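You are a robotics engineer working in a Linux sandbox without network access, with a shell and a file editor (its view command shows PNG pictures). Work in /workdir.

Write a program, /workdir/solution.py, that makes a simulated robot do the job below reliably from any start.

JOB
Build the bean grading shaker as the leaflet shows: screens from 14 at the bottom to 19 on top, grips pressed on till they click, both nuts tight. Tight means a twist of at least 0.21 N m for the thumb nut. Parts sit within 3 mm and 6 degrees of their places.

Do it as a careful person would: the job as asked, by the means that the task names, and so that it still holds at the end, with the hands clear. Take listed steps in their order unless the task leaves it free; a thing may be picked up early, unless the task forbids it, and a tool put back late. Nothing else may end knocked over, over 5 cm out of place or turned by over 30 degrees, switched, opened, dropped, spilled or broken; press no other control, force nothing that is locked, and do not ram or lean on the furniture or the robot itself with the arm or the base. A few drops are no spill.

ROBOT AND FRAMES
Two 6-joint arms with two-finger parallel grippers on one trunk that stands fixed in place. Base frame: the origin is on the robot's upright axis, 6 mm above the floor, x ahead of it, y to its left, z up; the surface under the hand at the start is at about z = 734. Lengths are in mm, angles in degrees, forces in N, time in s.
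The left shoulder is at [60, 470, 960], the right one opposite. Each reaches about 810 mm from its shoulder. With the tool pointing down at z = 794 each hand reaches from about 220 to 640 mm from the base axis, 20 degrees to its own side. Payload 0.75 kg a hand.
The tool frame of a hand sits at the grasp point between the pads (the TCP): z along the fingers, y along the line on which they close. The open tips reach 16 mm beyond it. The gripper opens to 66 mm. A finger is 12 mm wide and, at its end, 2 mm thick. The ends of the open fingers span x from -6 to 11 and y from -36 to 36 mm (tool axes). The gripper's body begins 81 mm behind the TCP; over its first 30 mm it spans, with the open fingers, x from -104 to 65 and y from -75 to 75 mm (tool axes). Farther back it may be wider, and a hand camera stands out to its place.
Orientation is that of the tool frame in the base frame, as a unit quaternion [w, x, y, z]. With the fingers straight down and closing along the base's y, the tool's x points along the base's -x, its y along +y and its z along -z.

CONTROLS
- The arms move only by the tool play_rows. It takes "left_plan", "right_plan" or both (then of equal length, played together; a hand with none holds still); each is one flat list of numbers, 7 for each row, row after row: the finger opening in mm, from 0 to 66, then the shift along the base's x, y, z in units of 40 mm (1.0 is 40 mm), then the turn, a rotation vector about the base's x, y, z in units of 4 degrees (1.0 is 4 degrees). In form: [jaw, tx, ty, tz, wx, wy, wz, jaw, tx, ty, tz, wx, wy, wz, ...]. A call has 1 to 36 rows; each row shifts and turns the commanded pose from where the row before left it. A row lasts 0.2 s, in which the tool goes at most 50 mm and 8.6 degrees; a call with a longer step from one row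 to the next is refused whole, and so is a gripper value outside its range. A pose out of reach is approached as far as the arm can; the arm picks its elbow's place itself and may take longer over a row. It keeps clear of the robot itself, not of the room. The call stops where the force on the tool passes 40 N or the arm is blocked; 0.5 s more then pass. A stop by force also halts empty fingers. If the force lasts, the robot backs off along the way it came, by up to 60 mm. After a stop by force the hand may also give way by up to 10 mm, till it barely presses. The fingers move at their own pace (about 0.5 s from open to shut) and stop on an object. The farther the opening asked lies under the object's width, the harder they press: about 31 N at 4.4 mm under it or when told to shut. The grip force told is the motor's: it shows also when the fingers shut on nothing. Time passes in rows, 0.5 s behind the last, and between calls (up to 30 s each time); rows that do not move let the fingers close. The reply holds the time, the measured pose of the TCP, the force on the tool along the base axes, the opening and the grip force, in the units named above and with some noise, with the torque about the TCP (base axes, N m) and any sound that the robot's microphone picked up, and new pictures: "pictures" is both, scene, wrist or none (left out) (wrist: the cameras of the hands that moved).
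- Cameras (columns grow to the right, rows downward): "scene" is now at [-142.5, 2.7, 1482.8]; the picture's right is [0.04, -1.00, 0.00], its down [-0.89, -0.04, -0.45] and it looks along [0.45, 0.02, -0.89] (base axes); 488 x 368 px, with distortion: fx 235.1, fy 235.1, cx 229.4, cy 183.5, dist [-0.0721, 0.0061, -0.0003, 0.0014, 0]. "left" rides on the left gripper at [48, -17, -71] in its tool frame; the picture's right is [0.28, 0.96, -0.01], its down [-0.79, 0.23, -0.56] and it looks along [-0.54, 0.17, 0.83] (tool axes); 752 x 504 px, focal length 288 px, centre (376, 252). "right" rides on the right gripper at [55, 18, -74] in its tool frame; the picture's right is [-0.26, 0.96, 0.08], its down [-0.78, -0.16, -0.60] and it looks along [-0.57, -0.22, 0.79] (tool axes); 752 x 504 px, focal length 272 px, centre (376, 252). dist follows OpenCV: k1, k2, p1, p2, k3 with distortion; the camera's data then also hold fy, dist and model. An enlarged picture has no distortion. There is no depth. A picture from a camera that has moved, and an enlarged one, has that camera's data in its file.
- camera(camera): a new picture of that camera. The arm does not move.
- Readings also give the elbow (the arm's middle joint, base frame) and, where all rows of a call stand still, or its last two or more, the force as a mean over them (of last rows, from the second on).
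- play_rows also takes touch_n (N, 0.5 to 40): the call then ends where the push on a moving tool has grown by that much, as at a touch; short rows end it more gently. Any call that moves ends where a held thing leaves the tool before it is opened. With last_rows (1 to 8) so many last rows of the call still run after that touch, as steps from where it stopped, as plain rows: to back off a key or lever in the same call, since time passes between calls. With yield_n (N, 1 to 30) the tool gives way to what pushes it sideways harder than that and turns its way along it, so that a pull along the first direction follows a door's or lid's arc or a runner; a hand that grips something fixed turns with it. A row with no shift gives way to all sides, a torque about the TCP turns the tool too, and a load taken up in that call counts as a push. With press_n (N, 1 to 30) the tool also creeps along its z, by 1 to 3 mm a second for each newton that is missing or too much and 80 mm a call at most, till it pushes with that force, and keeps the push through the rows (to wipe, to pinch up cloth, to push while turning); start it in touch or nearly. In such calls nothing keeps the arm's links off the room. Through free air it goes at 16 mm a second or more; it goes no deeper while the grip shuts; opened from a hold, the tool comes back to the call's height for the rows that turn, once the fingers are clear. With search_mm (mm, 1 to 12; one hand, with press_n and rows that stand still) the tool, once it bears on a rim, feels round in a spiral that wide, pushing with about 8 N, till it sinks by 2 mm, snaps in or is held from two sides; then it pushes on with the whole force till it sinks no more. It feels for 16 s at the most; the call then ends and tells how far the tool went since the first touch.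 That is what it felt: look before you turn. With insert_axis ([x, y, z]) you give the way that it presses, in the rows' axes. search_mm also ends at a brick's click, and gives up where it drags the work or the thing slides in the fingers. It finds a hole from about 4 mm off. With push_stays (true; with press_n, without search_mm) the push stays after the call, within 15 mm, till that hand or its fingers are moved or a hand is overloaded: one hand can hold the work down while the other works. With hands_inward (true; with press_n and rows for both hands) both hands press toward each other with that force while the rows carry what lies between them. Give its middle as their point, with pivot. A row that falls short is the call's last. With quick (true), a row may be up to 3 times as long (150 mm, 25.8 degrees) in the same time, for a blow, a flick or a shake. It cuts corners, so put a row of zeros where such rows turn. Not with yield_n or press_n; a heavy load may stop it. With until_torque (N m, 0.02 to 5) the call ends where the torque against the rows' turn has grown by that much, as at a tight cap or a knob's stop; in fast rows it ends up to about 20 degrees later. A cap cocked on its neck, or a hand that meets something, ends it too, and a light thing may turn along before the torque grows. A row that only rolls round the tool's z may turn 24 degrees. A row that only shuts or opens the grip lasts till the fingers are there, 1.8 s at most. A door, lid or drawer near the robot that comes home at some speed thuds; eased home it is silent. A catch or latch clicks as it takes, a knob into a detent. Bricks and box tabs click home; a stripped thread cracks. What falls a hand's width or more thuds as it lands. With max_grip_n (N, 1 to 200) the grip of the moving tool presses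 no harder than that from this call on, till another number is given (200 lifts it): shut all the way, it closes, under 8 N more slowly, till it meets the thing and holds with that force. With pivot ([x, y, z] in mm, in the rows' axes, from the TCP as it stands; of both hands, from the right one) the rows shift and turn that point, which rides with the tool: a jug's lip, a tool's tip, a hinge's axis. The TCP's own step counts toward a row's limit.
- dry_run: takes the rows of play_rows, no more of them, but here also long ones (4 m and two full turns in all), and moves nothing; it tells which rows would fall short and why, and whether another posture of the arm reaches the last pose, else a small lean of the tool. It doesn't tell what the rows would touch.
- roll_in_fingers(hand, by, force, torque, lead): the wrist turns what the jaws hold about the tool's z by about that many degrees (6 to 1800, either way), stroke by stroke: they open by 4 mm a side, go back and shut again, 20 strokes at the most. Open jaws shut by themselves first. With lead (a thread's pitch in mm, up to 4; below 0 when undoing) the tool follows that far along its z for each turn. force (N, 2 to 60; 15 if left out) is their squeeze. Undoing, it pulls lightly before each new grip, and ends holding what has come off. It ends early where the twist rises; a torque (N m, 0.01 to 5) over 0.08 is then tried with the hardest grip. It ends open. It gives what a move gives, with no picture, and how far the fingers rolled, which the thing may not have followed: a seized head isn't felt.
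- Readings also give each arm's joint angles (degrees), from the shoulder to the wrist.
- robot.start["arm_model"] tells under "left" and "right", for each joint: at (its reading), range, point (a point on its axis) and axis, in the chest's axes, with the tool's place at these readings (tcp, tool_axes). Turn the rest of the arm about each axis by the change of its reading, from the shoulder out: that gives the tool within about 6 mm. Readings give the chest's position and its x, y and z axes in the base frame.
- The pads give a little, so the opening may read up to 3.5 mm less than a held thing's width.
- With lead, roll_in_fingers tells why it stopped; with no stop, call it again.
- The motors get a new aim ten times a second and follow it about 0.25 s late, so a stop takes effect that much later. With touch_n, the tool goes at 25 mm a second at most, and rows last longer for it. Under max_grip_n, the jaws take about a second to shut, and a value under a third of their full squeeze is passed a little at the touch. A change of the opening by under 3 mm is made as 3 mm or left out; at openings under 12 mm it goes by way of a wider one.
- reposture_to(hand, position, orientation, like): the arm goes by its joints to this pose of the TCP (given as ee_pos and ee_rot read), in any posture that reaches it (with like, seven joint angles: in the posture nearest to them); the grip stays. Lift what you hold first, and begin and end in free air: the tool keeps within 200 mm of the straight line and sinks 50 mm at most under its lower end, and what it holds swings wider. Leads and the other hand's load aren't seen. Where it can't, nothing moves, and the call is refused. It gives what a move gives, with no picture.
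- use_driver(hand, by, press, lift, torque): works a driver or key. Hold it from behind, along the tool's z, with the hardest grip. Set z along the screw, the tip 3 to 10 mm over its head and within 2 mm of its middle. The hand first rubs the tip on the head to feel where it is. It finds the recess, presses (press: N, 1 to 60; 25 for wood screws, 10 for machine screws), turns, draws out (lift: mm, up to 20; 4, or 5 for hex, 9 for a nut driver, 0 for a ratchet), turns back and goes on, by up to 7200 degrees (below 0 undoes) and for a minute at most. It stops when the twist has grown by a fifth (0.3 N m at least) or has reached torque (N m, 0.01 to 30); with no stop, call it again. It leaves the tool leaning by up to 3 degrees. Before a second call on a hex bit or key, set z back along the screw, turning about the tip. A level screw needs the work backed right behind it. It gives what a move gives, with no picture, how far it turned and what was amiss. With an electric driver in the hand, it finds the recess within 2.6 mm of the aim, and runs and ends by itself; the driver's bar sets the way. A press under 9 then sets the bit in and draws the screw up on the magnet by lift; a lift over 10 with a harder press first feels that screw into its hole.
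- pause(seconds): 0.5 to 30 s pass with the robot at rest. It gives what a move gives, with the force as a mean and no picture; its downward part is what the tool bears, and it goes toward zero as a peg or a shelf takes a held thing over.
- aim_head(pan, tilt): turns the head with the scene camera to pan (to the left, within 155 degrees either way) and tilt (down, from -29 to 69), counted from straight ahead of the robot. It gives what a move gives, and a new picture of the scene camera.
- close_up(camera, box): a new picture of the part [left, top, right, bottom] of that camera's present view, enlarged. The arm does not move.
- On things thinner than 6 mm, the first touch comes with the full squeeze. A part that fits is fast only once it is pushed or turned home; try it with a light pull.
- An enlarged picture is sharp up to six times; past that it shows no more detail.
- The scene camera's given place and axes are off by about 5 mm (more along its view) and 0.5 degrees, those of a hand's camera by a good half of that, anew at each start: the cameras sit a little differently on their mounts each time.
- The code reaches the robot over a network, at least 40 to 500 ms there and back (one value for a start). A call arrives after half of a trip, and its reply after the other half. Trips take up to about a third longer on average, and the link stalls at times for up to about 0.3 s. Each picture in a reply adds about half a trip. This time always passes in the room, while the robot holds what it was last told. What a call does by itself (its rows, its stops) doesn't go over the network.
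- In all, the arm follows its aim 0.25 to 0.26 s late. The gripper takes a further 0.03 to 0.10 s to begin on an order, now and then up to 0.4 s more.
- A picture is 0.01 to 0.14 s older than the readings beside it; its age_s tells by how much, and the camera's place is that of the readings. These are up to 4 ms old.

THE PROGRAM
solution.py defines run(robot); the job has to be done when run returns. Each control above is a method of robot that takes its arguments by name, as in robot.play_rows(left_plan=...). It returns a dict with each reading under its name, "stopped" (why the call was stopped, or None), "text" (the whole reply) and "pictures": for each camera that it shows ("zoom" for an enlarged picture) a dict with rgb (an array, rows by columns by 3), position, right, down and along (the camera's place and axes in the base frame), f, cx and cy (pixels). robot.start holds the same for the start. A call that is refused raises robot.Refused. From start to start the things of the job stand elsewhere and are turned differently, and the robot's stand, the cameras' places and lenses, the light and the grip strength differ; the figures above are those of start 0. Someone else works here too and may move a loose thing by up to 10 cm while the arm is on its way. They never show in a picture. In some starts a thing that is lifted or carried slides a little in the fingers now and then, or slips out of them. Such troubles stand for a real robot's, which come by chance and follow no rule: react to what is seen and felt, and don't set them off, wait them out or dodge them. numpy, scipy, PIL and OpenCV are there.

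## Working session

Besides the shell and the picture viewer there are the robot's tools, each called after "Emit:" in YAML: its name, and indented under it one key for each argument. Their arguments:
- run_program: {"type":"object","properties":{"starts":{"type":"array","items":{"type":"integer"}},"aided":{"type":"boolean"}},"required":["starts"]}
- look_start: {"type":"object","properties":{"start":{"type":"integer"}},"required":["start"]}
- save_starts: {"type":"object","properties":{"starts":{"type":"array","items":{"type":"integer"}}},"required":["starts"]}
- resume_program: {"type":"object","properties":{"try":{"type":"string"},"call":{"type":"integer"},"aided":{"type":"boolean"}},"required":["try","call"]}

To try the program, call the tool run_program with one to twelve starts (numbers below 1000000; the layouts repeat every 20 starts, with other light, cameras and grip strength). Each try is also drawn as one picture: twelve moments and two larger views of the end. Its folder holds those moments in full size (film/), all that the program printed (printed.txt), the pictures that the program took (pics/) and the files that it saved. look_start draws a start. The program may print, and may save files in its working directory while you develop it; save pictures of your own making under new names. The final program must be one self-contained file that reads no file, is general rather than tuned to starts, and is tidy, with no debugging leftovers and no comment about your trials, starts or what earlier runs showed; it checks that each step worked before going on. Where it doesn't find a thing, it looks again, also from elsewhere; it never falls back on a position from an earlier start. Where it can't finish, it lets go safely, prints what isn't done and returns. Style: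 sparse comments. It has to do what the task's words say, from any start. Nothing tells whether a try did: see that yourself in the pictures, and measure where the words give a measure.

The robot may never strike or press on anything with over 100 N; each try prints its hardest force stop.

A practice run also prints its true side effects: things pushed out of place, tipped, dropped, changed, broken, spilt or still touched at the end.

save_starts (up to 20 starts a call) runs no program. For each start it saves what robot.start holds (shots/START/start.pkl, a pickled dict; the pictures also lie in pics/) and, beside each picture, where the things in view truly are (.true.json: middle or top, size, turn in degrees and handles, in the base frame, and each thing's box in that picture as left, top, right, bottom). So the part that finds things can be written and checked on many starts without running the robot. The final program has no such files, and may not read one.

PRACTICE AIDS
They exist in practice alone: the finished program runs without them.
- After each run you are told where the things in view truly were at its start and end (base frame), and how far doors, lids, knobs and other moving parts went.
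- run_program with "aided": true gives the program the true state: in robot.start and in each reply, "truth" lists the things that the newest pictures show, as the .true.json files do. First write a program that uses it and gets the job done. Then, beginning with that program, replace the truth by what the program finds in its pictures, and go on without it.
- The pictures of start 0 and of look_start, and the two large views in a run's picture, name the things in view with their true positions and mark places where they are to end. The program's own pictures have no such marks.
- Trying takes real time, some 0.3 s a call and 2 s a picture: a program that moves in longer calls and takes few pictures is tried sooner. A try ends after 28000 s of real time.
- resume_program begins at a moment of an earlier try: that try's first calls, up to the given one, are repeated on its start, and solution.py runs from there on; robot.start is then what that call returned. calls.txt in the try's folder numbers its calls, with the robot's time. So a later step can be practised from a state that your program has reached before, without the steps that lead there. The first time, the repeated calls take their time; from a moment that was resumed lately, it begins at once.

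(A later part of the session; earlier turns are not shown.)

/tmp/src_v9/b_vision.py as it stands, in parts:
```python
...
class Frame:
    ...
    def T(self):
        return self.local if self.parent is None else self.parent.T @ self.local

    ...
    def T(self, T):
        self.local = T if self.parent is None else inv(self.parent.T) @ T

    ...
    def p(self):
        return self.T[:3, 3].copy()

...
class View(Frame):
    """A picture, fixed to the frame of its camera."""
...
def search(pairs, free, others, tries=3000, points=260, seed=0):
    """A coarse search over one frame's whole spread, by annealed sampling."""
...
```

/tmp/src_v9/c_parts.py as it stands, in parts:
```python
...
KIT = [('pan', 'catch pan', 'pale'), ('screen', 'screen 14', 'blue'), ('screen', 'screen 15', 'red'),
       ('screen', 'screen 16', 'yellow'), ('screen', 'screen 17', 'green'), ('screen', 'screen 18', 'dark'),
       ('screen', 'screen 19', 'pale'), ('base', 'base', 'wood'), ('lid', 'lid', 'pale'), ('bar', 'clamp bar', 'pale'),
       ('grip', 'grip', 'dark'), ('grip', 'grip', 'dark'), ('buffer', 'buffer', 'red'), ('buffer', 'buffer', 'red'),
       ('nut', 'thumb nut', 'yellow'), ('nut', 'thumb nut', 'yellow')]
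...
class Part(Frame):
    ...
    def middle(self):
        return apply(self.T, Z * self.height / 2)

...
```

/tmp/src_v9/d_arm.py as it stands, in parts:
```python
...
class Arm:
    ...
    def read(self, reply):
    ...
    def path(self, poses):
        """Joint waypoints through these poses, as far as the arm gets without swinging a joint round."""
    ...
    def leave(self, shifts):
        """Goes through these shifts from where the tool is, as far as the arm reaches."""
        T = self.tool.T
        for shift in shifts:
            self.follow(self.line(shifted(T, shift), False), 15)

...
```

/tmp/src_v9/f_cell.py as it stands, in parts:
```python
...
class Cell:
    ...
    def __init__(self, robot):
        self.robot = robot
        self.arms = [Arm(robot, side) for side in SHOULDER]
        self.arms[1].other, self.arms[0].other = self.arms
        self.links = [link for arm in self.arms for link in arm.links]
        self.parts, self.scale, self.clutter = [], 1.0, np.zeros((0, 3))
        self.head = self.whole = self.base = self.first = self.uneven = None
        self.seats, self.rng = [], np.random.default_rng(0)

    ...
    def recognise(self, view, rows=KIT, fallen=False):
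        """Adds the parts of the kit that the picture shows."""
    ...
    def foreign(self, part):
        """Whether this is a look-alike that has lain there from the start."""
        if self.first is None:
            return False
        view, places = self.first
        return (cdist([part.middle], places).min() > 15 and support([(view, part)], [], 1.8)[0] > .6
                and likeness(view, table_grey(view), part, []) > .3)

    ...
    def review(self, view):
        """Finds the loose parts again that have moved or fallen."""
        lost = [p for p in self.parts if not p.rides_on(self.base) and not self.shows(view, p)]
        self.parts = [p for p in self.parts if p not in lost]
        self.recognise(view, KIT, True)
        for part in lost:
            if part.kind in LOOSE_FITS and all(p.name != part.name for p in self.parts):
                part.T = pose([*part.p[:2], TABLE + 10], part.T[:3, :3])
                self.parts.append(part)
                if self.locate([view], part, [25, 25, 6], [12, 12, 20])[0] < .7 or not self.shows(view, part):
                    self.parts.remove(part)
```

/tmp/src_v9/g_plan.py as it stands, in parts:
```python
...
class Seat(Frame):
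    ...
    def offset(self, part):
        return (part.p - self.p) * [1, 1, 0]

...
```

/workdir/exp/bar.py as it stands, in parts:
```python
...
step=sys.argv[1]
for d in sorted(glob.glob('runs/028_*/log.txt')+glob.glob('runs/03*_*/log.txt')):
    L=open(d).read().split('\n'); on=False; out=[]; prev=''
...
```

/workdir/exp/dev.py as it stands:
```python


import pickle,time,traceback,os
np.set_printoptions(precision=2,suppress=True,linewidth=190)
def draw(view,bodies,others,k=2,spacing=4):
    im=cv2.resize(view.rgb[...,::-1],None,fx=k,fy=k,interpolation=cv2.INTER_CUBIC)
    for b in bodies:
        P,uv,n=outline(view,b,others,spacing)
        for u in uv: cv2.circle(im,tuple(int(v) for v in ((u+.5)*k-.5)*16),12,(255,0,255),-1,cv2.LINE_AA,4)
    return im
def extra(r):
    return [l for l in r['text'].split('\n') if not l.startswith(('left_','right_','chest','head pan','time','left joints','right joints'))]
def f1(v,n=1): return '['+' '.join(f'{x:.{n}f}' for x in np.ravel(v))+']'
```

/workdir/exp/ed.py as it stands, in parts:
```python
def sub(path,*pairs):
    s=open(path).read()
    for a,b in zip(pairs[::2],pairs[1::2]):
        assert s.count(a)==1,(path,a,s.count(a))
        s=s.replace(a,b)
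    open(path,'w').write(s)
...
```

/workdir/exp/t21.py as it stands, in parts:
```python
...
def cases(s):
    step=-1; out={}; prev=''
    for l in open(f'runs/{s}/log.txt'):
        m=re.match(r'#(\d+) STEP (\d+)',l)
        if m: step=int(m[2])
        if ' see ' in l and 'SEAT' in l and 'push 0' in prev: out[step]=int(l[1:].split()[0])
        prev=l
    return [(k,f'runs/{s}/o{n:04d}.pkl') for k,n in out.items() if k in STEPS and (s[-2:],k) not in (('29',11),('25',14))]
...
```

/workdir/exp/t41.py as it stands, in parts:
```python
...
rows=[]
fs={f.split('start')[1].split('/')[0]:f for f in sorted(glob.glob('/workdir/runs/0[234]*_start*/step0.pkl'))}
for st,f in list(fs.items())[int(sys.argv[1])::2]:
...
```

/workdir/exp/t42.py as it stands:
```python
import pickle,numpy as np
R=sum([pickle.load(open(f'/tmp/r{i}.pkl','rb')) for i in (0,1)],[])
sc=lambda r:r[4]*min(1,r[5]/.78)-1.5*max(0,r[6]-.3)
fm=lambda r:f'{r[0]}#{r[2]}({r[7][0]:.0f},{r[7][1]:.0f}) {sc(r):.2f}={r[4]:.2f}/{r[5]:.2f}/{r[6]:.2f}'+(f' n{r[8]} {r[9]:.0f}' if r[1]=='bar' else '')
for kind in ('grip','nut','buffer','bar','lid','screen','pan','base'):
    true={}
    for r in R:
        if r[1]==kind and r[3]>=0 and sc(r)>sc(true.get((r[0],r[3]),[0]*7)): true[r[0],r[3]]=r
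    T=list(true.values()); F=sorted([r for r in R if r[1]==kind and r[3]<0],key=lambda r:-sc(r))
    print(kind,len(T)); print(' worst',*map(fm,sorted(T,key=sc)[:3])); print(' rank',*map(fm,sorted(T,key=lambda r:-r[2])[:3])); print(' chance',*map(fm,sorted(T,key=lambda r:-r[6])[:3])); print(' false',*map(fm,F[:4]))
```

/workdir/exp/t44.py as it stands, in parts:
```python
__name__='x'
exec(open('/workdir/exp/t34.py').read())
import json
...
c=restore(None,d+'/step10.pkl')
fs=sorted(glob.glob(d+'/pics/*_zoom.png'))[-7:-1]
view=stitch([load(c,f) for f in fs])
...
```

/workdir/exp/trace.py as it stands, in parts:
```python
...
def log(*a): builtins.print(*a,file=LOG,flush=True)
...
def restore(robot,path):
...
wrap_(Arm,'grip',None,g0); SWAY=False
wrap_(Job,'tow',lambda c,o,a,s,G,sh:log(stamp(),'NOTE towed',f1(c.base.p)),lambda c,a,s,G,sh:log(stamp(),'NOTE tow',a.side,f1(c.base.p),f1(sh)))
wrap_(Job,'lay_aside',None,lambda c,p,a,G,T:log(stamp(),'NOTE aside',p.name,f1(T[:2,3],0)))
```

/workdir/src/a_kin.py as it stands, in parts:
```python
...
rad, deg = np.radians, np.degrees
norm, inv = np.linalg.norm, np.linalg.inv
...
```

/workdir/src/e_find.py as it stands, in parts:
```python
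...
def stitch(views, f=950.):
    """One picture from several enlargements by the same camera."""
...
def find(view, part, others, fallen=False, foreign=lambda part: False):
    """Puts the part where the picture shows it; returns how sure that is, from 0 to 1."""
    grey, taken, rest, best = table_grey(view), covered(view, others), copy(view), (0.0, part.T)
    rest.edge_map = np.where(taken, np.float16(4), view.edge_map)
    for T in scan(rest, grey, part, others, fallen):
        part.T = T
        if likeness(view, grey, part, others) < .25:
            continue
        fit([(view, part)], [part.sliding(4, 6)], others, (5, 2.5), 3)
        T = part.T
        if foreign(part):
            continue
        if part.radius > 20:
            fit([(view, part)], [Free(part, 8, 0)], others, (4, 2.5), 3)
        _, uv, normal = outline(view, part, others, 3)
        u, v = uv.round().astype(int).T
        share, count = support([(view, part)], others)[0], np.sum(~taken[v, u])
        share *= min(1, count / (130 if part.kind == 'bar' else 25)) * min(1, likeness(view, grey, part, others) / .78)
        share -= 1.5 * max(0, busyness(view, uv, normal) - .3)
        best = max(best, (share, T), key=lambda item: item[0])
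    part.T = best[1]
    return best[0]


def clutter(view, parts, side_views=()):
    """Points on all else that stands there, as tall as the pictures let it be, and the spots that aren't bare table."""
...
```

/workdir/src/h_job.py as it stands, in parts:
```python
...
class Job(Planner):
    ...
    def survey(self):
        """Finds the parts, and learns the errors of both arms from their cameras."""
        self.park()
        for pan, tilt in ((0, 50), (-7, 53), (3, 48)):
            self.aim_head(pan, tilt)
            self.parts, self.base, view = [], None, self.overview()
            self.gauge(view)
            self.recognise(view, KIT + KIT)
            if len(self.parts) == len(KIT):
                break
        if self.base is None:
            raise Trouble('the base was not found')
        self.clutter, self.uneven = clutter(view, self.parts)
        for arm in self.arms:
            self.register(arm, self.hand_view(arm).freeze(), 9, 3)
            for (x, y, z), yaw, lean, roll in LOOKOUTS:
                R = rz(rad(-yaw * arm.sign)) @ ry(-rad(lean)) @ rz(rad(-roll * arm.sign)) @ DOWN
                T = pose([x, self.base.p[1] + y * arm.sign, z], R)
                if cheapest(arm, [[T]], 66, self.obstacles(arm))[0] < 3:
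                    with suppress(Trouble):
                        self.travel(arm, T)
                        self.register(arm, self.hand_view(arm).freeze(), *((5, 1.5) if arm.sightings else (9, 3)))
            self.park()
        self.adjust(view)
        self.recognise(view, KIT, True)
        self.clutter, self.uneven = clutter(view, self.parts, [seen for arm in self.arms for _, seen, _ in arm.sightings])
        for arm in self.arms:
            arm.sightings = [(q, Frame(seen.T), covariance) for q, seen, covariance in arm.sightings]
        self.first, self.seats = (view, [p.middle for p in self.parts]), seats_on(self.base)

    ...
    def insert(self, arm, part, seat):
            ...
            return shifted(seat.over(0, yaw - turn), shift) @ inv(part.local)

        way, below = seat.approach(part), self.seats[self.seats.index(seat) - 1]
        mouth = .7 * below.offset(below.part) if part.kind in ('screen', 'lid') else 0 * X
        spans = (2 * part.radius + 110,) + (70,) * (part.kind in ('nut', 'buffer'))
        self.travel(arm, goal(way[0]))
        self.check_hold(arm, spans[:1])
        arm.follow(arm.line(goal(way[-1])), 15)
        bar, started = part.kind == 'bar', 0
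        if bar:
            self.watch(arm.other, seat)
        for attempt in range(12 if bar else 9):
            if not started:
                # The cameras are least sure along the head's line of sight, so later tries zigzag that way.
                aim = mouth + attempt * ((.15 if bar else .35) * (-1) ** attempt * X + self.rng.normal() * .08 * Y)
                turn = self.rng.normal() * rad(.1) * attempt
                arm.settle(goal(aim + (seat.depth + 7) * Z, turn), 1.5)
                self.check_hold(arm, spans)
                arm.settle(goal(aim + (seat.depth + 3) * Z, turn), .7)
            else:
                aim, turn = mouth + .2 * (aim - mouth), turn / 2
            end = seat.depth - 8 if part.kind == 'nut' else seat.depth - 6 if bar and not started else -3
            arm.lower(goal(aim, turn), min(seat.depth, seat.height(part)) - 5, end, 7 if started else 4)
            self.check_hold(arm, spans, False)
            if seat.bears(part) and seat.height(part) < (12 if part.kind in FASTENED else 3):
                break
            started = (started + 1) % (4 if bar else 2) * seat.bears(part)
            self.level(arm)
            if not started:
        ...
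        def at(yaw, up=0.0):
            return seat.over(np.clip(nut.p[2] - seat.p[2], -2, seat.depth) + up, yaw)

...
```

View /tmp/a.png

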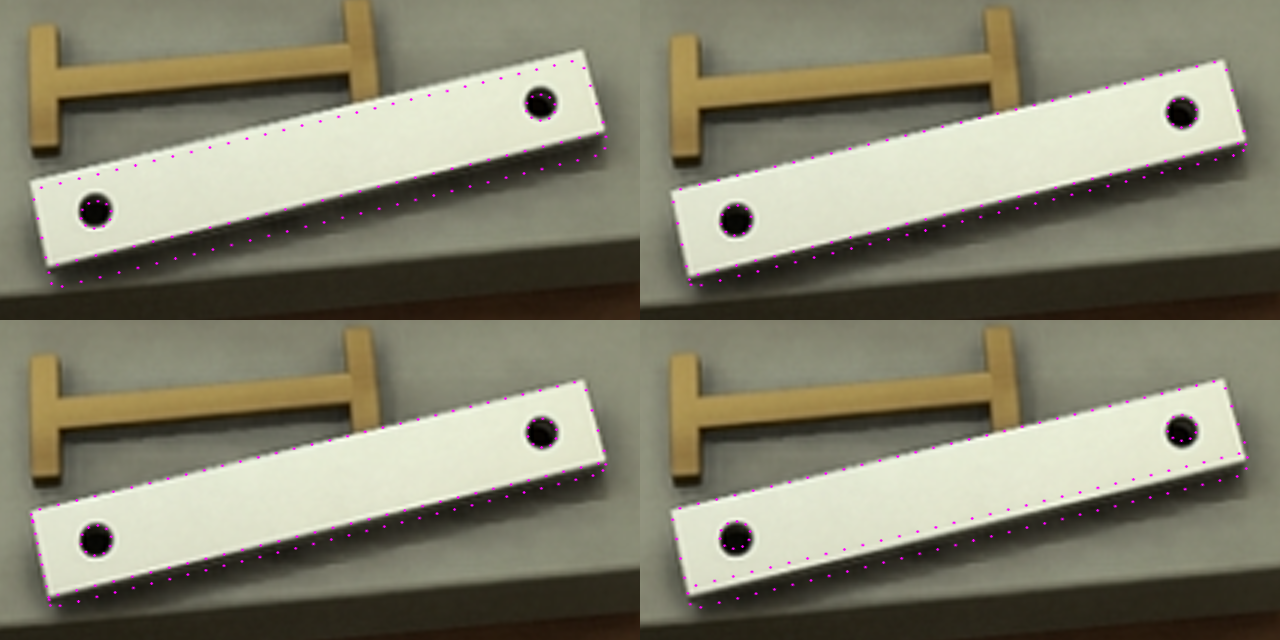

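```bash
cd /workdir && cat > exp/t45.py <<'E'
__name__='x'
exec(open('/workdir/exp/t34.py').read())
import json,re
def meta(f): return json.load(open(f.replace('.png','.json')))
def load(c,path):
    j=meta(path)
    return View(dict(rgb=cv2.imread(path)[...,::-1],f=j['f'],cx=j['cx'],cy=j['cy']),c.head,c.links)
def overviews(d):
    fs=sorted(glob.glob(d+'/pics/*_zoom.png'),key=lambda f:int(os.path.basename(f).split('_')[0]))
    key=[(meta(f)['cx'],meta(f)['cy']) for f in fs]
    ov=[fs[i:i+6] for i in range(len(fs)) if key[i:i+6]==key[:6]]
    n=0; at={}
    for l in open(d+'/log.txt'):
        if re.match(r'#\d+   base',l): n+=1
        if 'NOTE towed' in l: n-=1
        m=re.search(r'STEP (\d+)',l)
        if m and n<len(ov): at[int(m[1])]=ov[n]
    return at
if len(sys.argv)>1 and sys.argv[0].endswith('t45.py'):
  fs={f.split('start')[1].split('/')[0]:f for f in sorted(glob.glob('/workdir/runs/0[234]*_start*/step0.pkl'))}
  by={int(k)%20:(k,f) for k,f in fs.items()}
  for st,f in list(by.values())[int(sys.argv[1])::2]:
    c=restore(None,f)
    if c.first is None: continue
    old=c.parts; c.parts=[]; view=c.first[0]; c.first=None; t=time.time(); S=[]
    f0=find
    def find(*a,**k):
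        s=f0(*a,**k); S.append((round(float(s),2),a[1].name)); return s
    c.recognise(view,KIT+KIT); find=f0
    bad=[(p.name,f1(p.middle,0)) for p in c.parts if min(norm(p.middle-o.middle) for o in old if o.name==p.name)>6]
    print(st,len(c.parts),'moved',bad,sorted(S)[:3],f'{time.time()-t:.0f}s',flush=True)
E
(OPENBLAS_NUM_THREADS=1 timeout 560 python3 exp/t45.py 0 > /tmp/o0 2>&1 & OPENBLAS_NUM_THREADS=1 timeout 560 python3 exp/t45.py 1 > /tmp/o1 2>&1; wait); cat /tmp/o0 /tmp/o1
```

```text
22 16 moved [] [(0.75, 'screen 18'), (0.78, 'screen 17'), (0.82, 'grip')] 20s
94 16 moved [] [(0.7, 'screen 17'), (0.75, 'screen 18'), (0.76, 'screen 16')] 19s
64 16 moved [] [(0.65, 'screen 17'), (0.72, 'screen 18'), (0.76, 'screen 15')] 21s
28 16 moved [] [(0.69, 'screen 17'), (0.78, 'grip'), (0.79, 'screen 15')] 23s
70 16 moved [] [(0.74, 'screen 18'), (0.77, 'screen 14'), (0.78, 'screen 15')] 21s
75 16 moved [] [(0.75, 'screen 18'), (0.76, 'screen 16'), (0.77, 'screen 17')] 25s
38 16 moved [] [(0.77, 'screen 17'), (0.79, 'screen 18'), (0.81, 'screen 15')] 19s
60 16 moved [] [(0.72, 'screen 17'), (0.72, 'screen 18'), (0.84, 'screen 15')] 23s
97 16 moved [] [(0.76, 'screen 18'), (0.77, 'screen 16'), (0.8, 'screen 14')] 21s
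86 16 moved [] [(0.77, 'screen 17'), (0.77, 'screen 18'), (0.82, 'screen 15')] 21s
83 16 moved [] [(0.73, 'screen 17'), (0.76, 'screen 18'), (0.83, 'grip')] 18s
85 16 moved [] [(0.77, 'screen 18'), (0.78, 'screen 17'), (0.85, 'grip')] 20s
89 16 moved [] [(0.79, 'screen 18'), (0.82, 'grip'), (0.83, 'screen 15')] 22s
31 16 moved [] [(0.8, 'screen 18'), (0.81, 'screen 16'), (0.83, 'grip')] 23s
33 16 moved [] [(0.7, 'screen 17'), (0.73, 'screen 18'), (0.85, 'clamp bar')] 21s
39 16 moved [] [(0.74, 'screen 17'), (0.8, 'screen 18'), (0.84, 'screen 15')] 20s
36 16 moved [] [(0.76, 'screen 18'), (0.78, 'screen 15'), (0.82, 'screen 17')] 21s
52 16 moved [] [(0.74, 'screen 17'), (0.74, 'screen 18'), (0.8, 'grip')] 18s
```

```bash
cd /workdir && python3 exp/t42.py | grep -A4 -E "^(screen|pan)" | cut -c1-200; cat > exp/t46.py <<'E'
exec(open('/workdir/exp/t45.py').read())
fs={f.split('start')[1].split('/')[0]:f for f in sorted(glob.glob('/workdir/runs/04*_start*/step14.pkl'))}
for st,f in list(fs.items())[int(sys.argv[1])::2]:
    d=os.path.dirname(f); at=overviews(d); out=[]
    for k,rows in ((14,(0,5,6,8,9,10,12,14)),(10,(9,))):
        c=restore(None,d+f'/step{k}.pkl'); view=stitch([load(c,p) for p in at[k]])
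        for r in rows:
            part=Part(*KIT[r],c.scale,np.eye(4)); others=c.parts; tag='phantom'
            if k==10: others=[p for p in c.parts if p.kind!='bar']; old=[p for p in c.parts if p.kind=='bar'][0]
            s=find(view,part,others,True,c.foreign)
            if k==10: out.append(f'| real bar {s:.2f} off {norm(old.middle-part.middle):.0f}')
            elif s>.35: out.append(f'{part.name} {s:.2f}{"!" if s>part.sure else ""} {f1(part.middle[:2],0)} {part.T[2,2]:.0f};')
    print(st,*out,flush=True)
E
(OPENBLAS_NUM_THREADS=1 timeout 500 python3 exp/t46.py 0 > /tmp/o0 2>&1 & OPENBLAS_NUM_THREADS=1 timeout 500 python3 exp/t46.py 1 > /tmp/o1 2>&1; wait); cat /tmp/o0 /tmp/o1
```

```text
screen 180
 worst 60#0(485,230) 0.71=0.71/0.90/0.15 64#0(453,226) 0.72=0.72/0.96/0.17 26#0(623,-52) 0.72=0.72/0.90/0.21
 rank 22#0(558,240) 0.85=0.85/0.94/0.17 22#0(489,-311) 0.85=0.85/0.96/0.16 22#0(547,125) 0.93=0.93/0.95/0.22
 chance 36#0(604,-38) 0.86=0.86/0.98/0.27 39#0(593,-153) 0.82=0.82/0.88/0.27 75#0(615,7) 0.86=0.86/0.86/0.27
 false 30#2(686,-321) 0.57=0.57/0.93/0.14 36#2(675,-336) 0.54=0.58/0.72/0.13 70#2(697,-328) 0.54=0.54/0.96/0.14 39#2(696,-290) 0.53=0.53/0.80/0.14
pan 30
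 worst 28#0(330,-97) 0.85=0.85/0.88/0.04 29#0(311,151) 0.86=0.86/1.00/0.05 32#0(358,105) 0.87=0.87/1.00/0.07
 rank 22#0(319,-232) 0.89=0.89/1.00/0.02 34#0(392,-129) 0.91=0.91/1.00/0.02 24#0(319,-311) 0.98=0.98/1.00/0.02
 chance 70#0(333,-153) 0.95=0.95/1.00/0.07 32#0(358,105) 0.87=0.87/1.00/0.07 44#0(326,-316) 0.92=0.92/0.86/0.07
 false 26#2(761,60) 0.50=0.50/1.00/0.28
52 screen 19 0.43 [760 41] 1; lid 0.42 [774 -44] 1; clamp bar 0.45 [778 -102] 1; grip 0.53 [220 501] -1; thumb nut 0.45 [324 -358] -0; | real bar 1.00 off 3
64 catch pan 0.50 [740 -101] 1; screen 19 0.45 [716 507] 1; lid 0.42 [692 506] 1; clamp bar 0.39 [770 -58] 0; grip 0.65! [700 527] 0; buffer 0.43 [569 351] -0; thumb nut 0.79! [318 -81] 0; | real bar 0.95 off 5
75 screen 19 0.46 [730 -123] 1; clamp bar 0.65! [768 95] -0; grip 0.44 [237 -201] 0; thumb nut 0.42 [253 -239] -0; | real bar 0.98 off 2
85 screen 19 0.54 [704 -162] 1; lid 0.39 [686 -369] 1; clamp bar 0.47 [776 -225] 0; thumb nut 0.37 [315 -27] -0; | real bar 0.99 off 2
89 catch pan 0.58 [752 23] 1; screen 19 0.55 [769 -136] 1; lid 0.50 [765 -160] 1; clamp bar 0.52 [753 -192] 1; grip 0.43 [209 460] 0; thumb nut 0.39 [232 427] 0; | real bar 0.97 off 4
60 catch pan 0.49 [774 -163] 1; screen 19 0.53 [778 -67] 1; lid 0.46 [725 -320] 1; clamp bar 0.37 [772 405] -0; | real bar 0.98 off 2
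70 catch pan 0.53 [653 15] 1; screen 19 0.68! [646 16] 1; lid 0.74! [681 7] 1; clamp bar 0.51 [779 -130] -0; thumb nut 0.37 [256 282] -0; | real bar 0.99 off 7
83 catch pan 0.65! [747 29] 1; screen 19 0.47 [691 -316] 1; lid 0.52 [711 -148] 1; clamp bar 0.42 [778 -107] 0; buffer 0.40 [596 450] -0; thumb nut 0.40 [394 -451] -0; | real bar 0.97 off 4
86 catch pan 0.48 [778 -43] 1; screen 19 0.45 [768 -265] 1; lid 0.46 [775 -184] 1; clamp bar 0.48 [746 -198] 1; grip 0.56 [499 -544] 0; thumb nut 0.56 [250 -277] 0; | real bar 0.99 off 2
97 catch pan 0.46 [779 7] 1; screen 19 0.50 [730 -320] 1; lid 0.49 [718 -339] 1; clamp bar 0.54 [770 -285] -0; grip 0.42 [246 488] 1; | real bar 0.94 off 6
```

```bash
cd /workdir && sed -n '/STEP 10/,/STEP 11/p' runs/041_start85/log.txt | cut -c1-175 | head -150
```

```text
#449 STEP 10 clamp bar (t878 w1005 mem 396 base [435.7 -14.2])
#449 PICK [301 -18] r -40
#451 see 1.00 tool [-0.6 0.1 -0.4][0.1 -0.2 -0.1] part [0.2 -0.5 -2.5][1.5 -1.7 0.2] base [-0.4 -0.2] 
#453 see 0.97 tool [0.1 -0.4 -0.3][-0.1 0 0.1] part [-0.1 -0.5 -0.6][-0.5 0.1 0.1] base [0 -0.1] 
#454  push 0 miss [0 0.4 3.3][0.2 0 0.1] F [-5 -7 6] t6 0.08 w 42.8
#455  push 0 miss [-0.5 0.3 3.3][0.1 0.1 0.1] F [-6 -8 6] t6 0.14 w 42.8
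#456  push 0 miss [0.4 1.2 3.2][0.5 -0.2 0.1] F [2 -1 6] t6 0.08 w 42.8
#459  settle 3 [-0.8 -0.1 0.2][-0.2 -0.1 0] q [46 39 102 60 39 68] b 0.3
#460  shut 23.4 28.4
#462 see 0.95 tool [-0.3 0 -0.3][-0.1 -0.2 0] part [-0.1 0.6 -0.3][-0.2 0.9 -0.8] base [0 -0.3] 
#465 see 0.96 tool [1.8 0.7 0][-0.1 0.2 0] part [0.3 0.4 0.8][-0.3 -0.2 0.1] base [0.3 0.7] SEAT [0.8 -1.0 70.0] [0.4 0.6] 
#473 see 0.95 tool [0.2 -0.5 -0.4][0.1 0.1 0] part [-0.2 0.1 0.4][0.1 -0.3 0.4] base [0.4 -0.1] SEAT [-0.7 0.5 45.7] [-0.4 -0.2] 
#474  settle 1 [0 0 0][-0.1 0 0.3] q [40 18 81 31 52 126] b 0.2
#475  push 0 miss [0.9 0.3 -0.3][-0.1 0.1 -0.1] F [2 0 5] t6 0.09 w 23.4
#478 see 0.94 tool [0.4 -0.3 0][0.2 -0.1 0.1] part [-0.1 0.1 -0.1][0 0.1 0.1] base [0.3 -0.2] SEAT [0.9 0.3 32.1] [0.1 -0.1] 
#479  push 0 miss [0.1 0.3 0.9][0 0.2 0.1] F [-4 -4 -7] t6 -0.01 w 23.4
#480  push 0 miss [1.0 0.6 1.8][0.1 -0.2 0] F [10 6 2] t6 -0.00 w 23.4
#481  push 0 miss [1.5 0.7 3.8][0.3 -0.2 0] F [3 -1 10] t6 0.19 w 23.4
#482  push 0 miss [1.4 0.8 12.5][1.0 -0.8 -0.2] F [3 -4 17] t6 0.19 w 23.4
#485 see 0.99 tool [-0.2 0.5 0.3][-0.3 -0.2 0.1] part [0 -0.4 -0.5][-0.5 0.6 0.1] base [0.2 0.5] SEAT [1.4 0.6 25.3] [-0.4 -0.3] 
#486  push 0 miss [0.5 0 -1.9][-0.4 0.4 -0.1] F [-10 -9 -2] t6 0.09 w 23.4
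#487  push 0 miss [1.7 -0.1 4.1][0.3 -0.3 0] F [12 6 4] t6 0.13 w 23.4
#488  push 0 miss [1.8 0.2 12.6][1.3 -1.1 -0.1] F [-4 -8 13] t6 0.13 w 23.4
#491 see 0.98 tool [0.2 0 0.5][-0.3 0 0.3] part [-0.3 -0.3 -0.7][-0.8 0.5 0.1] base [0.6 -0.3] SEAT [1.3 0.6 25.4] [-0.5 -0.3] 
#492  push 0 miss [-0.1 -0.1 -2.5][-0.3 0.3 -0.2] F [-13 -10 -3] t6 0.01 w 23.4
#493  push 0 miss [1.1 0.1 4.9][0.4 -0.4 -0.1] F [11 8 4] t6 0.17 w 23.4
#494  push 0 miss [1.2 0.7 13.5][1.4 -0.9 0] F [1 -4 16] t6 0.20 w 23.6
#497 see 0.98 tool [0.1 -0.1 -0.1][0 -0.1 0] part [-0.1 -0.3 -0.8][-1.1 0.6 0] base [0.1 0.1] SEAT [1.3 0.7 25.3] [-0.5 -0.3] 
#498  push 0 miss [-0.1 -0.2 -2.1][-0.1 0.1 -0.2] F [-12 -10 -5] t6 -0.02 w 23.6
#504 see 0.98 tool [-0.4 0.4 0.2][0 0 -0.1] part [0 0.1 0.1][0.2 -0.3 0.1] base [-0.6 0.1] SEAT [1.1 0 44.6] [-0.4 -0.2] 
#506  settle 2 [-0.2 -0.3 1.3][0.2 0.1 -0.3] q [40 17 84 35 48 122] b 0.3
#507  push 0 miss [0.2 1.0 1.4][0.1 -0.1 0.4] F [0 1 3] t6 0.12 w 23.6
#510 see 0.92 tool [0.3 -0.4 -0.2][-0.1 0 0.1] part [0 0 0][0 0.2 -0.1] base [0.2 -0.2] SEAT [0.5 0.8 33.7] [0.1 0] 
#511  push 0 miss [0.3 0.1 -0.1][-0.2 0.1 0] F [-4 -2 -6] t6 0.01 w 23.4
#512  push 0 miss [0.9 0.7 1.8][-0.2 0 0.4] F [12 8 0] t6 0.10 w 23.4
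#513  push 0 miss [1.1 0.7 3.3][0.4 -0.1 0.3] F [2 -1 9] t6 0.04 w 23.6
#514  push 0 miss [1.3 0.9 12.0][1.2 -0.6 0.1] F [2 -3 16] t6 0.04 w 23.6
#517 see 0.98 tool [-0.1 0.2 0.1][0.1 0.1 -0.1] part [0.1 -0.2 -0.5][-0.9 0.4 -0.2] base [0.3 0.5] SEAT [1.1 0.7 25.3] [-0.2 -0.4] 
#518  push 0 miss [0 -0.4 -0.2][0.1 0.2 0] F [-8 -7 -8] t6 -0.11 w 23.4
#519  push 0 miss [1.3 0.4 2.3][0.4 -0.1 -0.1] F [9 3 7] t6 0.06 w 23.4
#520  push 0 miss [1.3 0.5 11.1][1.1 -0.7 -0.1] F [3 -3 14] t6 0.19 w 23.6
#523 see 0.98 tool [0 -0.2 0.1][0.1 0 0] part [-0.1 -0.1 -0.5][-0.8 0.1 0.1] base [0.3 -0.2] SEAT [1.2 0.7 25.3] [-0.5 -0.3] 
#524  push 0 miss [0 -0.2 -0.1][-0.2 0.3 0.1] F [-14 -13 -5] t6 -0.14 w 23.6
#525  push 0 miss [0.5 0.4 2.5][0.2 0.1 0] F [12 10 1] t6 0.06 w 23.6
#526  push 0 miss [0.9 0.7 11.2][1.1 -0.6 0.1] F [2 -5 15] t6 -0.05 w 23.4
#529 see 0.98 tool [0.2 0 -0.1][-0.1 -0.1 0.1] part [0.2 -0.2 -0.4][-0.7 0 -0.3] base [0.5 0] SEAT [0.9 0.8 25.3] [-0.7 -0.3] 
#530  push 0 miss [0.2 -0.1 0.9][-0.2 0.2 0.2] F [-10 -9 -4] t6 -0.04 w 23.4
#535 see 0.97 tool [-0.3 0 0.1][-0.1 0 0] part [0.1 0 0.1][0.1 -0.3 0.1] base [-0.4 0] SEAT [1.6 -0.3 45.1] [-0.3 0.1] 
#537  settle 2 [-0.4 0.1 1.1][0.2 -0.1 -0.2] q [39 17 86 40 47 117] b 0.2
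#538  push 0 miss [0.4 0.7 5.8][0.4 -0.3 0] F [2 0 6] t6 0.11 w 23.4
#541 see 0.95 tool [-0.3 -0.1 -0.3][-0.1 -0.1 0.1] part [0 0 0.1][0 0.2 -0.1] base [-0.4 -0.2] SEAT [1.7 0.7 38.4] [-0.2 -0.3] 
#542  push 0 miss [0.1 1.2 1.0][0 0 -0.1] F [-11 -7 -4] t6 0.10 w 23.4
#547 see 0.98 tool [0.1 0.6 0.5][-0.2 -0.1 0.1] part [0 0 -0.1][0 0.1 0] base [0.2 0.1] SEAT [-2.3 0.9 43.7] [0.2 0] 
#551  settle 4 [-0.1 -0.3 -0.4][-0.1 0.2 -0.2] q [39 17 86 40 47 117] b 0.5
#552  push 0 miss [-0.3 0.4 4.7][0.5 -0.5 0.2] F [2 1 6] t6 0.14 w 23.4
#555 see 0.95 tool [-0.4 -0.5 -0.1][0.1 -0.1 0] part [0 0.1 0.3][0.3 -0.2 0] base [-0.3 -0.2] SEAT [-1.5 0.5 38.0] [-0.8 -0.9] 
#556  push 0 miss [-1.2 0 2.4][0.2 -0.4 0.4] F [-10 -8 -5] t6 -0.04 w 23.4
#561 see 0.98 tool [-0.1 -0.1 0.7][-0.1 0.1 0.1] part [0 0 -0.2][0.1 0.1 -0.1] base [0 0] SEAT [0.9 1.0 44.4] [0.1 -0.1] 
#565  settle 4 [0.6 -0.7 -0.1][-0.2 -0.1 -0.1] q [40 17 86 38 45 121] b 0.3
#566  push 0 miss [0.1 0.5 6.2][0.3 -0.3 -0.1] F [1 0 6] t6 0.08 w 23.4
#569 see 0.96 tool [0.3 0.1 -0.5][0.1 0 0] part [0 0 0.1][0 0.1 0] base [0.1 0] SEAT [2.0 1.5 38.7] [-0.2 -0.5] 
#570  push 0 miss [1.1 1.3 3.1][0.3 -0.1 -0.1] F [-7 -6 -2] t6 -0.04 w 23.4
#575 see 0.98 tool [-0.7 -0.1 0.1][0 0 -0.1] part [0.1 0 0.1][-0.1 -0.2 0.1] base [-0.1 0] SEAT [-1.1 1.3 45.5] [-0.2 -0.1] 
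#579  settle 4 [-1.6 0.6 1.1][-0.1 -0.1 0.2] q [39 17 86 39 47 118] b 0.1
#580  push 0 miss [-0.2 0.6 5.3][0.7 -0.6 0.2] F [0 0 6] t6 0.09 w 23.4
#583 see 0.96 tool [0.9 0.2 -0.1][0 0.1 0.1] part [0 0 0][0.1 -0.1 0] base [0.3 0.2] SEAT [-1.3 1.4 38.3] [-0.6 -0.7] 
#584  push 0 miss [0.7 -0.1 0.6][0.3 -0.1 0] F [-10 -7 -4] t6 -0.09 w 23.4
#585 TROUBLE the clamp bar does not go on <insert<bring<mount<run<run
#588  push 0 miss [0.6 0.1 0.5][0.1 -0.2 0.1] F [0 1 -8] t6 -0.07 w 23.4
#591 TROUBLE the clamp bar cannot be laid down there <lay_down<withdraw<get_clear<mount<run
#591 TROUBLE the clamp bar cannot be laid down there <lay_down<withdraw<get_clear<mount<run
#591 TROUBLE the clamp bar cannot be laid down there <lay_down<withdraw<get_clear<mount<run
#591 TROUBLE the clamp bar cannot be laid down there <lay_down<withdraw<get_clear<mount<run
#591 TROUBLE the clamp bar cannot be laid down there <lay_down<withdraw<get_clear<mount<run
#593 see 0.93 tool [0.6 0.2 -1.0][0.2 0 0] part [-0.2 -0.1 -1.2][-1.2 0.2 0.2] base [-0.3 0.1] 
#595  push 0 miss [1.3 -0.1 2.1][0 -0.4 0.1] F [-10 -4 5] t6 0.06 w 23.4
#596  push 0 miss [0.2 0.1 1.5][0.1 -0.3 0.2] F [-9 -5 5] t6 0.14 w 23.4
#607   base [0.1 -0.2 0] 0.99
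#607 SITS False [] ?
#607 PICK [578 -110] r -40
#609 see 1.00 tool [0.5 0.3 -0.9][0.3 -0.1 0] part [-0.1 -0.5 -2.1][0.7 -1.8 -2.3] base [-0.1 0.2] 
#611 see 0.95 tool [0 0.1 0.2][-0.3 0.1 0.1] part [-0.3 -0.2 -0.9][-1.4 -0.8 0.2] base [-0.1 -0.3] 
#613  push 0 miss [0.6 -0.9 1.3][-0.1 -0.2 0.1] F [-10 -5 6] t6 0.05 w 43.3
#614  push 0 miss [0.3 1.0 0.8][-0.2 -0.2 -0.1] F [-9 -6 7] t6 0.13 w 43.3
#615  push 0 miss [-0.7 0.9 0.3][0.2 -0.2 0.4] F [2 1 4] t6 0.09 w 43.3
#618  settle 3 [-0.9 -0.1 -2.2][0 0.3 -0.3] q [28 50 82 64 22 91] b 0.3
#619  shut 23.6 28.2
#621 see 0.96 tool [-0.1 -0.3 -0.2][0 0 0] part [0.4 -0.2 -0.3][0.2 1.5 0] base [0 0.1] 
#624 see 0.95 tool [-0.2 -0.2 -0.3][0.1 0.3 -0.2] part [0.1 0.7 0.7][-0.1 1.0 0] base [-0.2 0] SEAT [0.5 -0.2 66.4] [1.6 0.2] 
#630 see 0.97 tool [1.3 0.8 0.3][-0.1 -0.3 0.2] part [0 0 0.2][0.4 0.1 -0.1] base [0.7 0.1] SEAT [0.5 -0.5 48.3] [0.1 0.2] 
#634  settle 4 [0.8 -0.2 0.9][-0.1 -0.2 0] q [42 20 78 29 50 128] b 0.2
#635  push 0 miss [-0.2 0.2 4.6][0.2 -0.2 0.1] F [1 2 4] t6 0.07 w 23.6
#638 see 0.94 tool [0.3 -0.7 -0.2][0.1 0.2 0] part [0 0 -0.2][-0.1 -0.1 0] base [0.1 0] SEAT [0 -0.3 36.9] [-0.1 -0.2] 
#639  push 0 miss [0.8 0.2 1.1][0.1 -0.2 0] F [-10 -8 -6] t6 -0.05 w 23.6
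#643 see 0.96 tool [-0.8 0.2 0.1][-0.1 -0.1 0] part [0.1 0.1 0.1][0 0 -0.1] base [-0.4 -0.2] SEAT [0.2 0.5 44.1] [-0.2 0] 
#644  settle 1 [0.4 -0.5 -0.3][-0.1 0.1 -0.2] q [42 20 78 29 51 128] b 0.3
#645  push 0 miss [0.4 0.1 4.4][0.3 -0.4 0] F [1 1 3] t6 0.04 w 23.6
#648 see 0.94 tool [0.6 -0.4 0.2][0.3 0.2 -0.2] part [-0.1 0.2 -0.4][-0.2 0 0.1] base [0.4 0.1] SEAT [0.4 -0.2 37.0] [-0.2 -0.4] 
#649  push 0 miss [0.7 0.2 2.8][0.4 -0.2 0] F [-11 -10 -4] t6 -0.04 w 23.6
#654 see 0.95 tool [-0.3 0.3 -0.2][-0.2 -0.1 0.2] part [0.1 -0.3 0.3][0.1 -0.1 -0.1] base [-0.1 0] SEAT [0.7 0.5 47.0] [-0.3 -0.1] 
#657  settle 3 [0.5 0.2 0.1][0 0 -0.1] q [42 21 78 30 51 128] b 0.2
#658  push 0 miss [-0.2 0.5 2.2][0.2 0 0.1] F [1 2 4] t6 0.06 w 23.6
#661 see 0.95 tool [-0.2 -0.4 -0.2][0.1 0 -0.1] part [0 0 -0.1][-0.1 0.2 0] base [-0.3 -0.2] SEAT [0.3 0.3 34.6] [0.1 -0.2] 
#662  push 0 miss [0 -0.1 0][0 0.3 -0.1] F [6 3 -3] t6 -0.06 w 23.6
#663  push 0 miss [-0.6 0.4 0.6][0.2 -0.1 0.1] F [2 0 4] t6 0.06 w 23.6
#664  push 0 miss [-0.7 -0.4 3.1][0 -0.1 0] F [1 1 4] t6 0.01 w 23.6
#665  push 0 miss [-0.5 -0.5 2.5][0 0 0] F [2 1 5] t6 0.06 w 23.6
#666  push 0 miss [-0.2 -0.3 2.5][-0.1 -0.1 0.2] F [2 1 4] t6 0.07 w 23.6
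#667  push 0 miss [0.5 0.2 2.7][0.1 0 0.3] F [1 0 6] t6 0.08 w 23.6
#670 see 0.97 tool [0.1 0.3 0.2][-0.5 -0.3 0.4] part [0.4 0.5 0][0 -0.4 -0.5] base [0.3 0.2] SEAT [0.6 0.8 -0.2] [-0.7 0.4] 
#680   base [-0.4 -0.1 0] 0.99
#681 SITS True SEAT [0 0.7 0] [0 0] [0.99] ?
#683 NOTE straight None [nan nan]~[1.4 -0.4]
#683 STEP 11 buffer (t1237 w1886 mem 396 base [437.1 -14.2])
```

```bash
cd /workdir && cat > exp/tries.py <<'E'
import re,glob,sys
steps=[int(a) for a in sys.argv[2:]]
for f in sorted(glob.glob(f'runs/{sys.argv[1]}_start*/log.txt')):
    step=None; prev=''; out={}
    for l in open(f):
        m=re.search(r'STEP (\d+)',l)
        if m: step=int(m[1])
        if 'SWEEP' in l: step=None
        m=re.search(r' see .*SEAT \[([^]]*)\]',l)
        if m and step in steps and 'push 0' in prev: out.setdefault(step,[]).append('('+m[1]+')')
        prev=l
    for k,v in out.items(): print(f[5:16],k,''.join(v))
E
python3 exp/tries.py '0[34][015-9]' 10 | grep -v "^03[01]" | cut -c1-330; echo; python3 exp/tries.py '04[01]' 11 12 | cut -c1-330;  echo; python3 exp/tries.py '04[01]' 13 14 | cut -c1-330
```

```text
035_start43 10 (-0.1 0.1 34.5)(-0.4 -0.8 0.5)
035_start44 10 (0.1 -0.6 38.8)(0.5 0.1 0.5)
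035_start60 10 (0 0 33.4)(0.9 0.4 1.0)
035_start71 10 (-0.4 -0.9 33.5)(-0.4 -0.5 1.2)
036_start32 10 (-0.4 -1.0 33.0)(0.4 -0.3 1.8)
036_start39 10 (0.5 0 38.2)(0.4 0.8 48.5)(-0.6 -0.5 33.0)(-0.6 -0.1 1.9)
036_start46 10 (-0.5 -0.8 30.9)(0.4 0.4 0.7)
036_start60 10 (-0.4 -0.8 37.9)(1.1 0.6 0.6)
036_start71 10 (-0.3 0 33.1)(0.3 -0.7 0.6)
037_start44 10 (-0.1 -0.2 35.8)(0.8 0.3 21.9)(1.0 0.1 0.6)
039_start44 10 (0 -0.4 35.0)(0.7 0.7 29.2)(0.2 0.3 1.3)
040_start52 10 (-0.2 0.4 34.2)(0.1 0 -0.5)
040_start60 10 (-0.1 0 37.7)(0.8 0.4 -0.3)
040_start64 10 (0.5 -0.9 36.8)(0.7 -1.1 -0.3)
040_start70 10 (1.0 0.4 34.1)(-0.9 -0.3 43.4)(-0.3 0.4 32.9)(0 0.1 47.6)(-0.4 0.4 34.1)(-0.2 -0.6 -0.6)
040_start75 10 (-0.4 -0.4 33.6)(-0.7 0.4 -0.2)(2.5 1.2 0)(2.5 1.2 0)(2.5 1.2 0)(2.5 1.2 0)(2.6 1.2 0)(1.5 0.9 0)(1.0 0.7 0)(0.9 0.6 0)(0.4 0.5 0)
041_start83 10 (-0.2 0.5 34.1)(0.5 -0.1 -0.4)
041_start85 10 (0.9 0.3 32.1)(1.4 0.6 25.3)(1.3 0.6 25.4)(1.3 0.7 25.3)(1.1 0 44.6)(0.5 0.8 33.7)(1.1 0.7 25.3)(1.2 0.7 25.3)(0.9 0.8 25.3)(1.6 -0.3 45.1)(1.7 0.7 38.4)(-2.3 0.9 43.7)(-1.5 0.5 38.0)(0.9 1.0 44.4)(2.0 1.5 38.7)(-1.1 1.3 45.5)(-1.3 1.4 38.3)(0 -0.3 36.9)(0.2 0.5 44.1)(0.4 -0.2 37.0)(0.7 0.5 47.0)(0.3 0.3 34.6)(0.6
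041_start86 10 (1.0 -0.2 36.0)(0.6 0.8 4.0)(0.3 0.3 -0.7)
041_start89 10 (0.4 0.1 32.7)(0 -0.4 0.1)
041_start97 10 (1.5 -0.3 34.5)(0.8 0.7 -0.8)

040_start52 11 (-0.2 -0.5 0.6)
040_start52 12 (-0.4 0.2 0.6)(1.6 -0.5 0)(1.6 -0.5 0)(1.6 -0.5 0)(1.6 -0.5 0)(1.6 -0.5 0)(1.6 -0.5 0)(0.9 -0.8 0)
040_start60 11 (-0.2 0.8 0.8)
040_start60 12 (0.4 -0.1 0.4)
040_start64 11 (0.1 0 0.6)
040_start64 12 (0.3 0.6 0.5)
040_start70 11 (0.1 -0.4 0.2)
040_start70 12 (0 0.4 25.1)(-1.7 -1.2 17.6)(-0.2 -0.6 13.2)(-0.4 0.1 25.9)(1.5 0.7 26.5)(-1.0 0.3 0.7)
040_start75 11 (-0.5 0.4 0.1)
040_start75 12 (-0.3 -0.4 0.5)
041_start83 11 (-0.2 -0.2 0.1)
041_start83 12 (-0.6 0.4 0.4)
041_start85 11 (-0.3 0.6 0.8)
041_start85 12 (0.3 0 0.5)
041_start86 11 (-0.5 0.5 0.3)
041_start86 12 (-0.1 0.1 1.4)
041_start89 11 (0.4 0.3 0.3)
041_start89 12 (-1.3 0 0.5)
041_start97 11 (-0.1 0.8 0.7)
041_start97 12 (-0.3 0 0.1)

040_start52 13 (0.4 -0.1 11.3)(-0.1 -0.8 11.1)(2.2 -1.2 12.3)(-0.8 0 6.2)
040_start52 14 (0.4 0.1 5.9)
040_start60 13 (-0.2 -0.2 8.8)
040_start60 14 (-0.8 -0.2 8.4)
040_start64 13 (-0.1 0.1 8.2)
040_start64 14 (-0.4 -0.4 8.3)
040_start70 13 (0.7 0.3 6.7)
040_start70 14 (0.3 -0.1 7.3)
040_start75 13 (0.2 -0.2 8.2)
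040_start75 14 (0.3 0.5 7.9)
041_start83 13 (-0.5 -0.2 7.1)
041_start83 14 (0.6 0.1 6.4)
041_start85 13 (0.2 -0.8 10.4)(0.4 -0.2 5.6)
041_start85 14 (0.2 -0.6 5.6)
041_start86 13 (-0.2 0.1 7.3)
041_start86 14 (0.2 0.1 6.8)
041_start89 13 (-0.2 -0.4 10.2)(0.7 -0.4 10.9)(-0.1 0 10.5)(-1.0 0.2 7.9)
041_start89 14 (0.8 0.1 9.1)(0.8 0.2 7.3)
041_start97 13 (-1.2 0.4 6.4)
041_start97 14 (-0.5 -0.3 6.1)
```

```bash
cd /workdir && python3 - <<'E'
exec(open('exp/ed.py').read())
if 'misses' not in open('src/h_job.py').read():
  sub('src/h_job.py',
"bar, started = part.kind == 'bar', 0","bar, started, misses = part.kind == 'bar', 0, 0",
"aim = mouth + attempt * ((.15 if bar else .35) * (-1) ** attempt * X + self.rng.normal() * .08 * Y)",
"aim = mouth + misses * ((.15 if bar else .35) * (-1) ** misses * X + self.rng.normal() * .08 * Y)",
"turn = self.rng.normal() * rad(.1) * attempt","turn = self.rng.normal() * rad(.1) * misses",
"        for attempt in range(12 if bar else 9):","        for _ in range(12 if bar else 9):",
"aim, turn = mouth + .2 * (aim - mouth), turn / 2","aim, turn = aim - .8 * (seat.offset(part) if bar else aim - mouth), turn / 2",
"""            if not started:
                arm.leave([max(0""","""            if not started:
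                misses += 1
                arm.leave([max(0""",
"self.first, self.seats =","self.before, self.seats =")
  sub('src/f_cell.py',"self.base = self.first = self.uneven","self.base = self.before = self.uneven",
'''        """Whether this is a look-alike that has lain there from the start."""
        if self.first is None:
            return False
        view, places = self.first
''','''        """Whether this is a look-alike: a piece of the clutter, or something that lay there before."""
        if self.before is None:
            return False
        if np.any(cdist([part.middle[:2]], self.clutter[:, :2]) < 7):
            return True
        view, places = self.before
''',
'''        self.parts = [p for p in self.parts if p not in lost]
''','''        self.parts = [p for p in self.parts if p not in lost]
        if len(self.parts) == len(KIT):
            self.before = view, [p.middle for p in self.parts]
''')
E
sed -i 's/c\.first/c.before/g' exp/trace.py exp/t4[1-6].py; grep -n "\.first" src/*.py | head; cat exp/e24.py; sed -n 518,534p runs/041_start94/calls.txt | cut -c1-120
sed -i "s/        for r in rows:/        c.before=(stitch([load(c,p) for p in at[k-1]]),[p.middle for p in restore(None,d+f'\/step{k-1}.pkl').parts])\n        for r in rows:/" exp/t46.py
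(OPENBLAS_NUM_THREADS=1 timeout 500 python3 exp/t46.py 0 > /tmp/o0 2>&1 & OPENBLAS_NUM_THREADS=1 timeout 500 python3 exp/t46.py 1 > /tmp/o1 2>&1; wait); cat /tmp/o0 /tmp/o1
```

```text
src/b_vision.py:236:        self.frame, self.first = frame, frame.local
src/b_vision.py:243:        self.frame.local = self.first @ self.offset @ pose(x[:3], rot(x[3:])) @ inv(self.offset)
def run(robot):
    c=restore(robot,'/workdir/runs/036_start44/step10.pkl')
    r=robot.pause(seconds=.5)
    for a in c.arms: a.read(r); a.aim=None
    view=c.overview(); c.follow_base(view); c.review(view)
    try: c.mount(c.seats[10])
    except Trouble as t: print(t)
    log(stamp(),'END',f'(t{c.robot.t:.0f} w{time.time()-T00:.0f})')
518 701.4 s play_rows
519 702.3 s play_rows
520 703.4 s play_rows
521 705.4 s play_rows
522 706.3 s play_rows
523 707.1 s reposture_to
524 708.6 s play_rows
525 714.1 s play_rows
526 714.2 s close_up
527 714.2 s close_up
528 714.3 s close_up
529 714.4 s close_up
530 714.5 s close_up
531 714.5 s close_up
532 739.1 s close_up
533 739.2 s close_up
534 739.3 s close_up
52 screen 19 0.45 [770 41] 1; lid 0.42 [774 -44] 1; clamp bar 0.57! [777 84] -0; grip 0.40 [217 515] 0; thumb nut 0.45 [324 -358] -0; | real bar 1.00 off 3
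64 catch pan 0.50 [740 -101] 1; screen 19 0.36 [764 -306] 1; buffer 0.43 [569 351] -0; | real bar 0.95 off 5
75 clamp bar 0.65! [768 95] -0; grip 0.44 [237 -201] 0; thumb nut 0.48 [242 -262] 0; | real bar 0.98 off 2
85 screen 19 0.47 [758 11] 1; | real bar 0.99 off 2
89 catch pan 0.58 [752 23] 1; screen 19 0.40 [777 -253] 1; lid 0.37 [773 -254] 1; clamp bar 0.74! [765 -184] 1; grip 0.43 [209 460] 0; thumb nut 0.37 [343 -70] 0; | real bar 0.97 off 4
60 catch pan 0.49 [774 -163] 1; | real bar 0.98 off 2
70 catch pan 0.53 [653 15] 1; screen 19 0.68! [646 16] 1; lid 0.74! [681 7] 1; clamp bar 0.51 [779 -130] -0; thumb nut 0.37 [256 282] -0; | real bar 0.99 off 7
83 clamp bar 0.42 [778 -107] 0; thumb nut 0.40 [394 -451] -0; | real bar 0.97 off 4
86 catch pan 0.48 [778 -43] 1; grip 0.56 [499 -544] 0; thumb nut 0.56 [250 -277] 0; | real bar 0.99 off 2
97 catch pan 0.51 [764 -151] 1; screen 19 0.42 [732 14] 1; lid 0.57 [738 -70] 1; | real bar 0.94 off 6
```

```bash
cd /workdir && python3 - <<'E'
exec(open('exp/ed.py').read())
if 'enough' not in open('src/e_find.py').read():
  sub('src/e_find.py',"count / (130 if part.kind == 'bar' else 25))","count / enough)",
"    rest.edge_map = np.where(taken, np.float16(4), view.edge_map)\n","    rest.edge_map = np.where(taken, np.float16(4), view.edge_map)\n    enough = 130 if part.kind == 'bar' else 80 if part.radius > 20 else 25\n")
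E
sed -n '/^def find/,/^def clutter/p' src/e_find.py; sed 's/036_start44/041_start94/' exp/e24.py > exp/e25.py; sh mk.sh e25
```

```text
def find(view, part, others, fallen=False, foreign=lambda part: False):
    """Puts the part where the picture shows it; returns how sure that is, from 0 to 1."""
    grey, taken, rest, best = table_grey(view), covered(view, others), copy(view), (0.0, part.T)
    rest.edge_map = np.where(taken, np.float16(4), view.edge_map)
    enough = 130 if part.kind == 'bar' else 80 if part.radius > 20 else 25
    for T in scan(rest, grey, part, others, fallen):
        part.T = T
        if likeness(view, grey, part, others) < .25:
            continue
        fit([(view, part)], [part.sliding(4, 6)], others, (5, 2.5), 3)
        T = part.T
        if foreign(part):
            continue
        if part.radius > 20:
            fit([(view, part)], [Free(part, 8, 0)], others, (4, 2.5), 3)
        _, uv, normal = outline(view, part, others, 3)
        u, v = uv.round().astype(int).T
        share, count = support([(view, part)], others)[0], np.sum(~taken[v, u])
        share *= min(1, count / enough) * min(1, likeness(view, grey, part, others) / .78)
        share -= 1.5 * max(0, busyness(view, uv, normal) - .3)
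        best = max(best, (share, T), key=lambda item: item[0])
    part.T = best[1]
    return best[0]


def clutter(view, parts, side_views=()):
```

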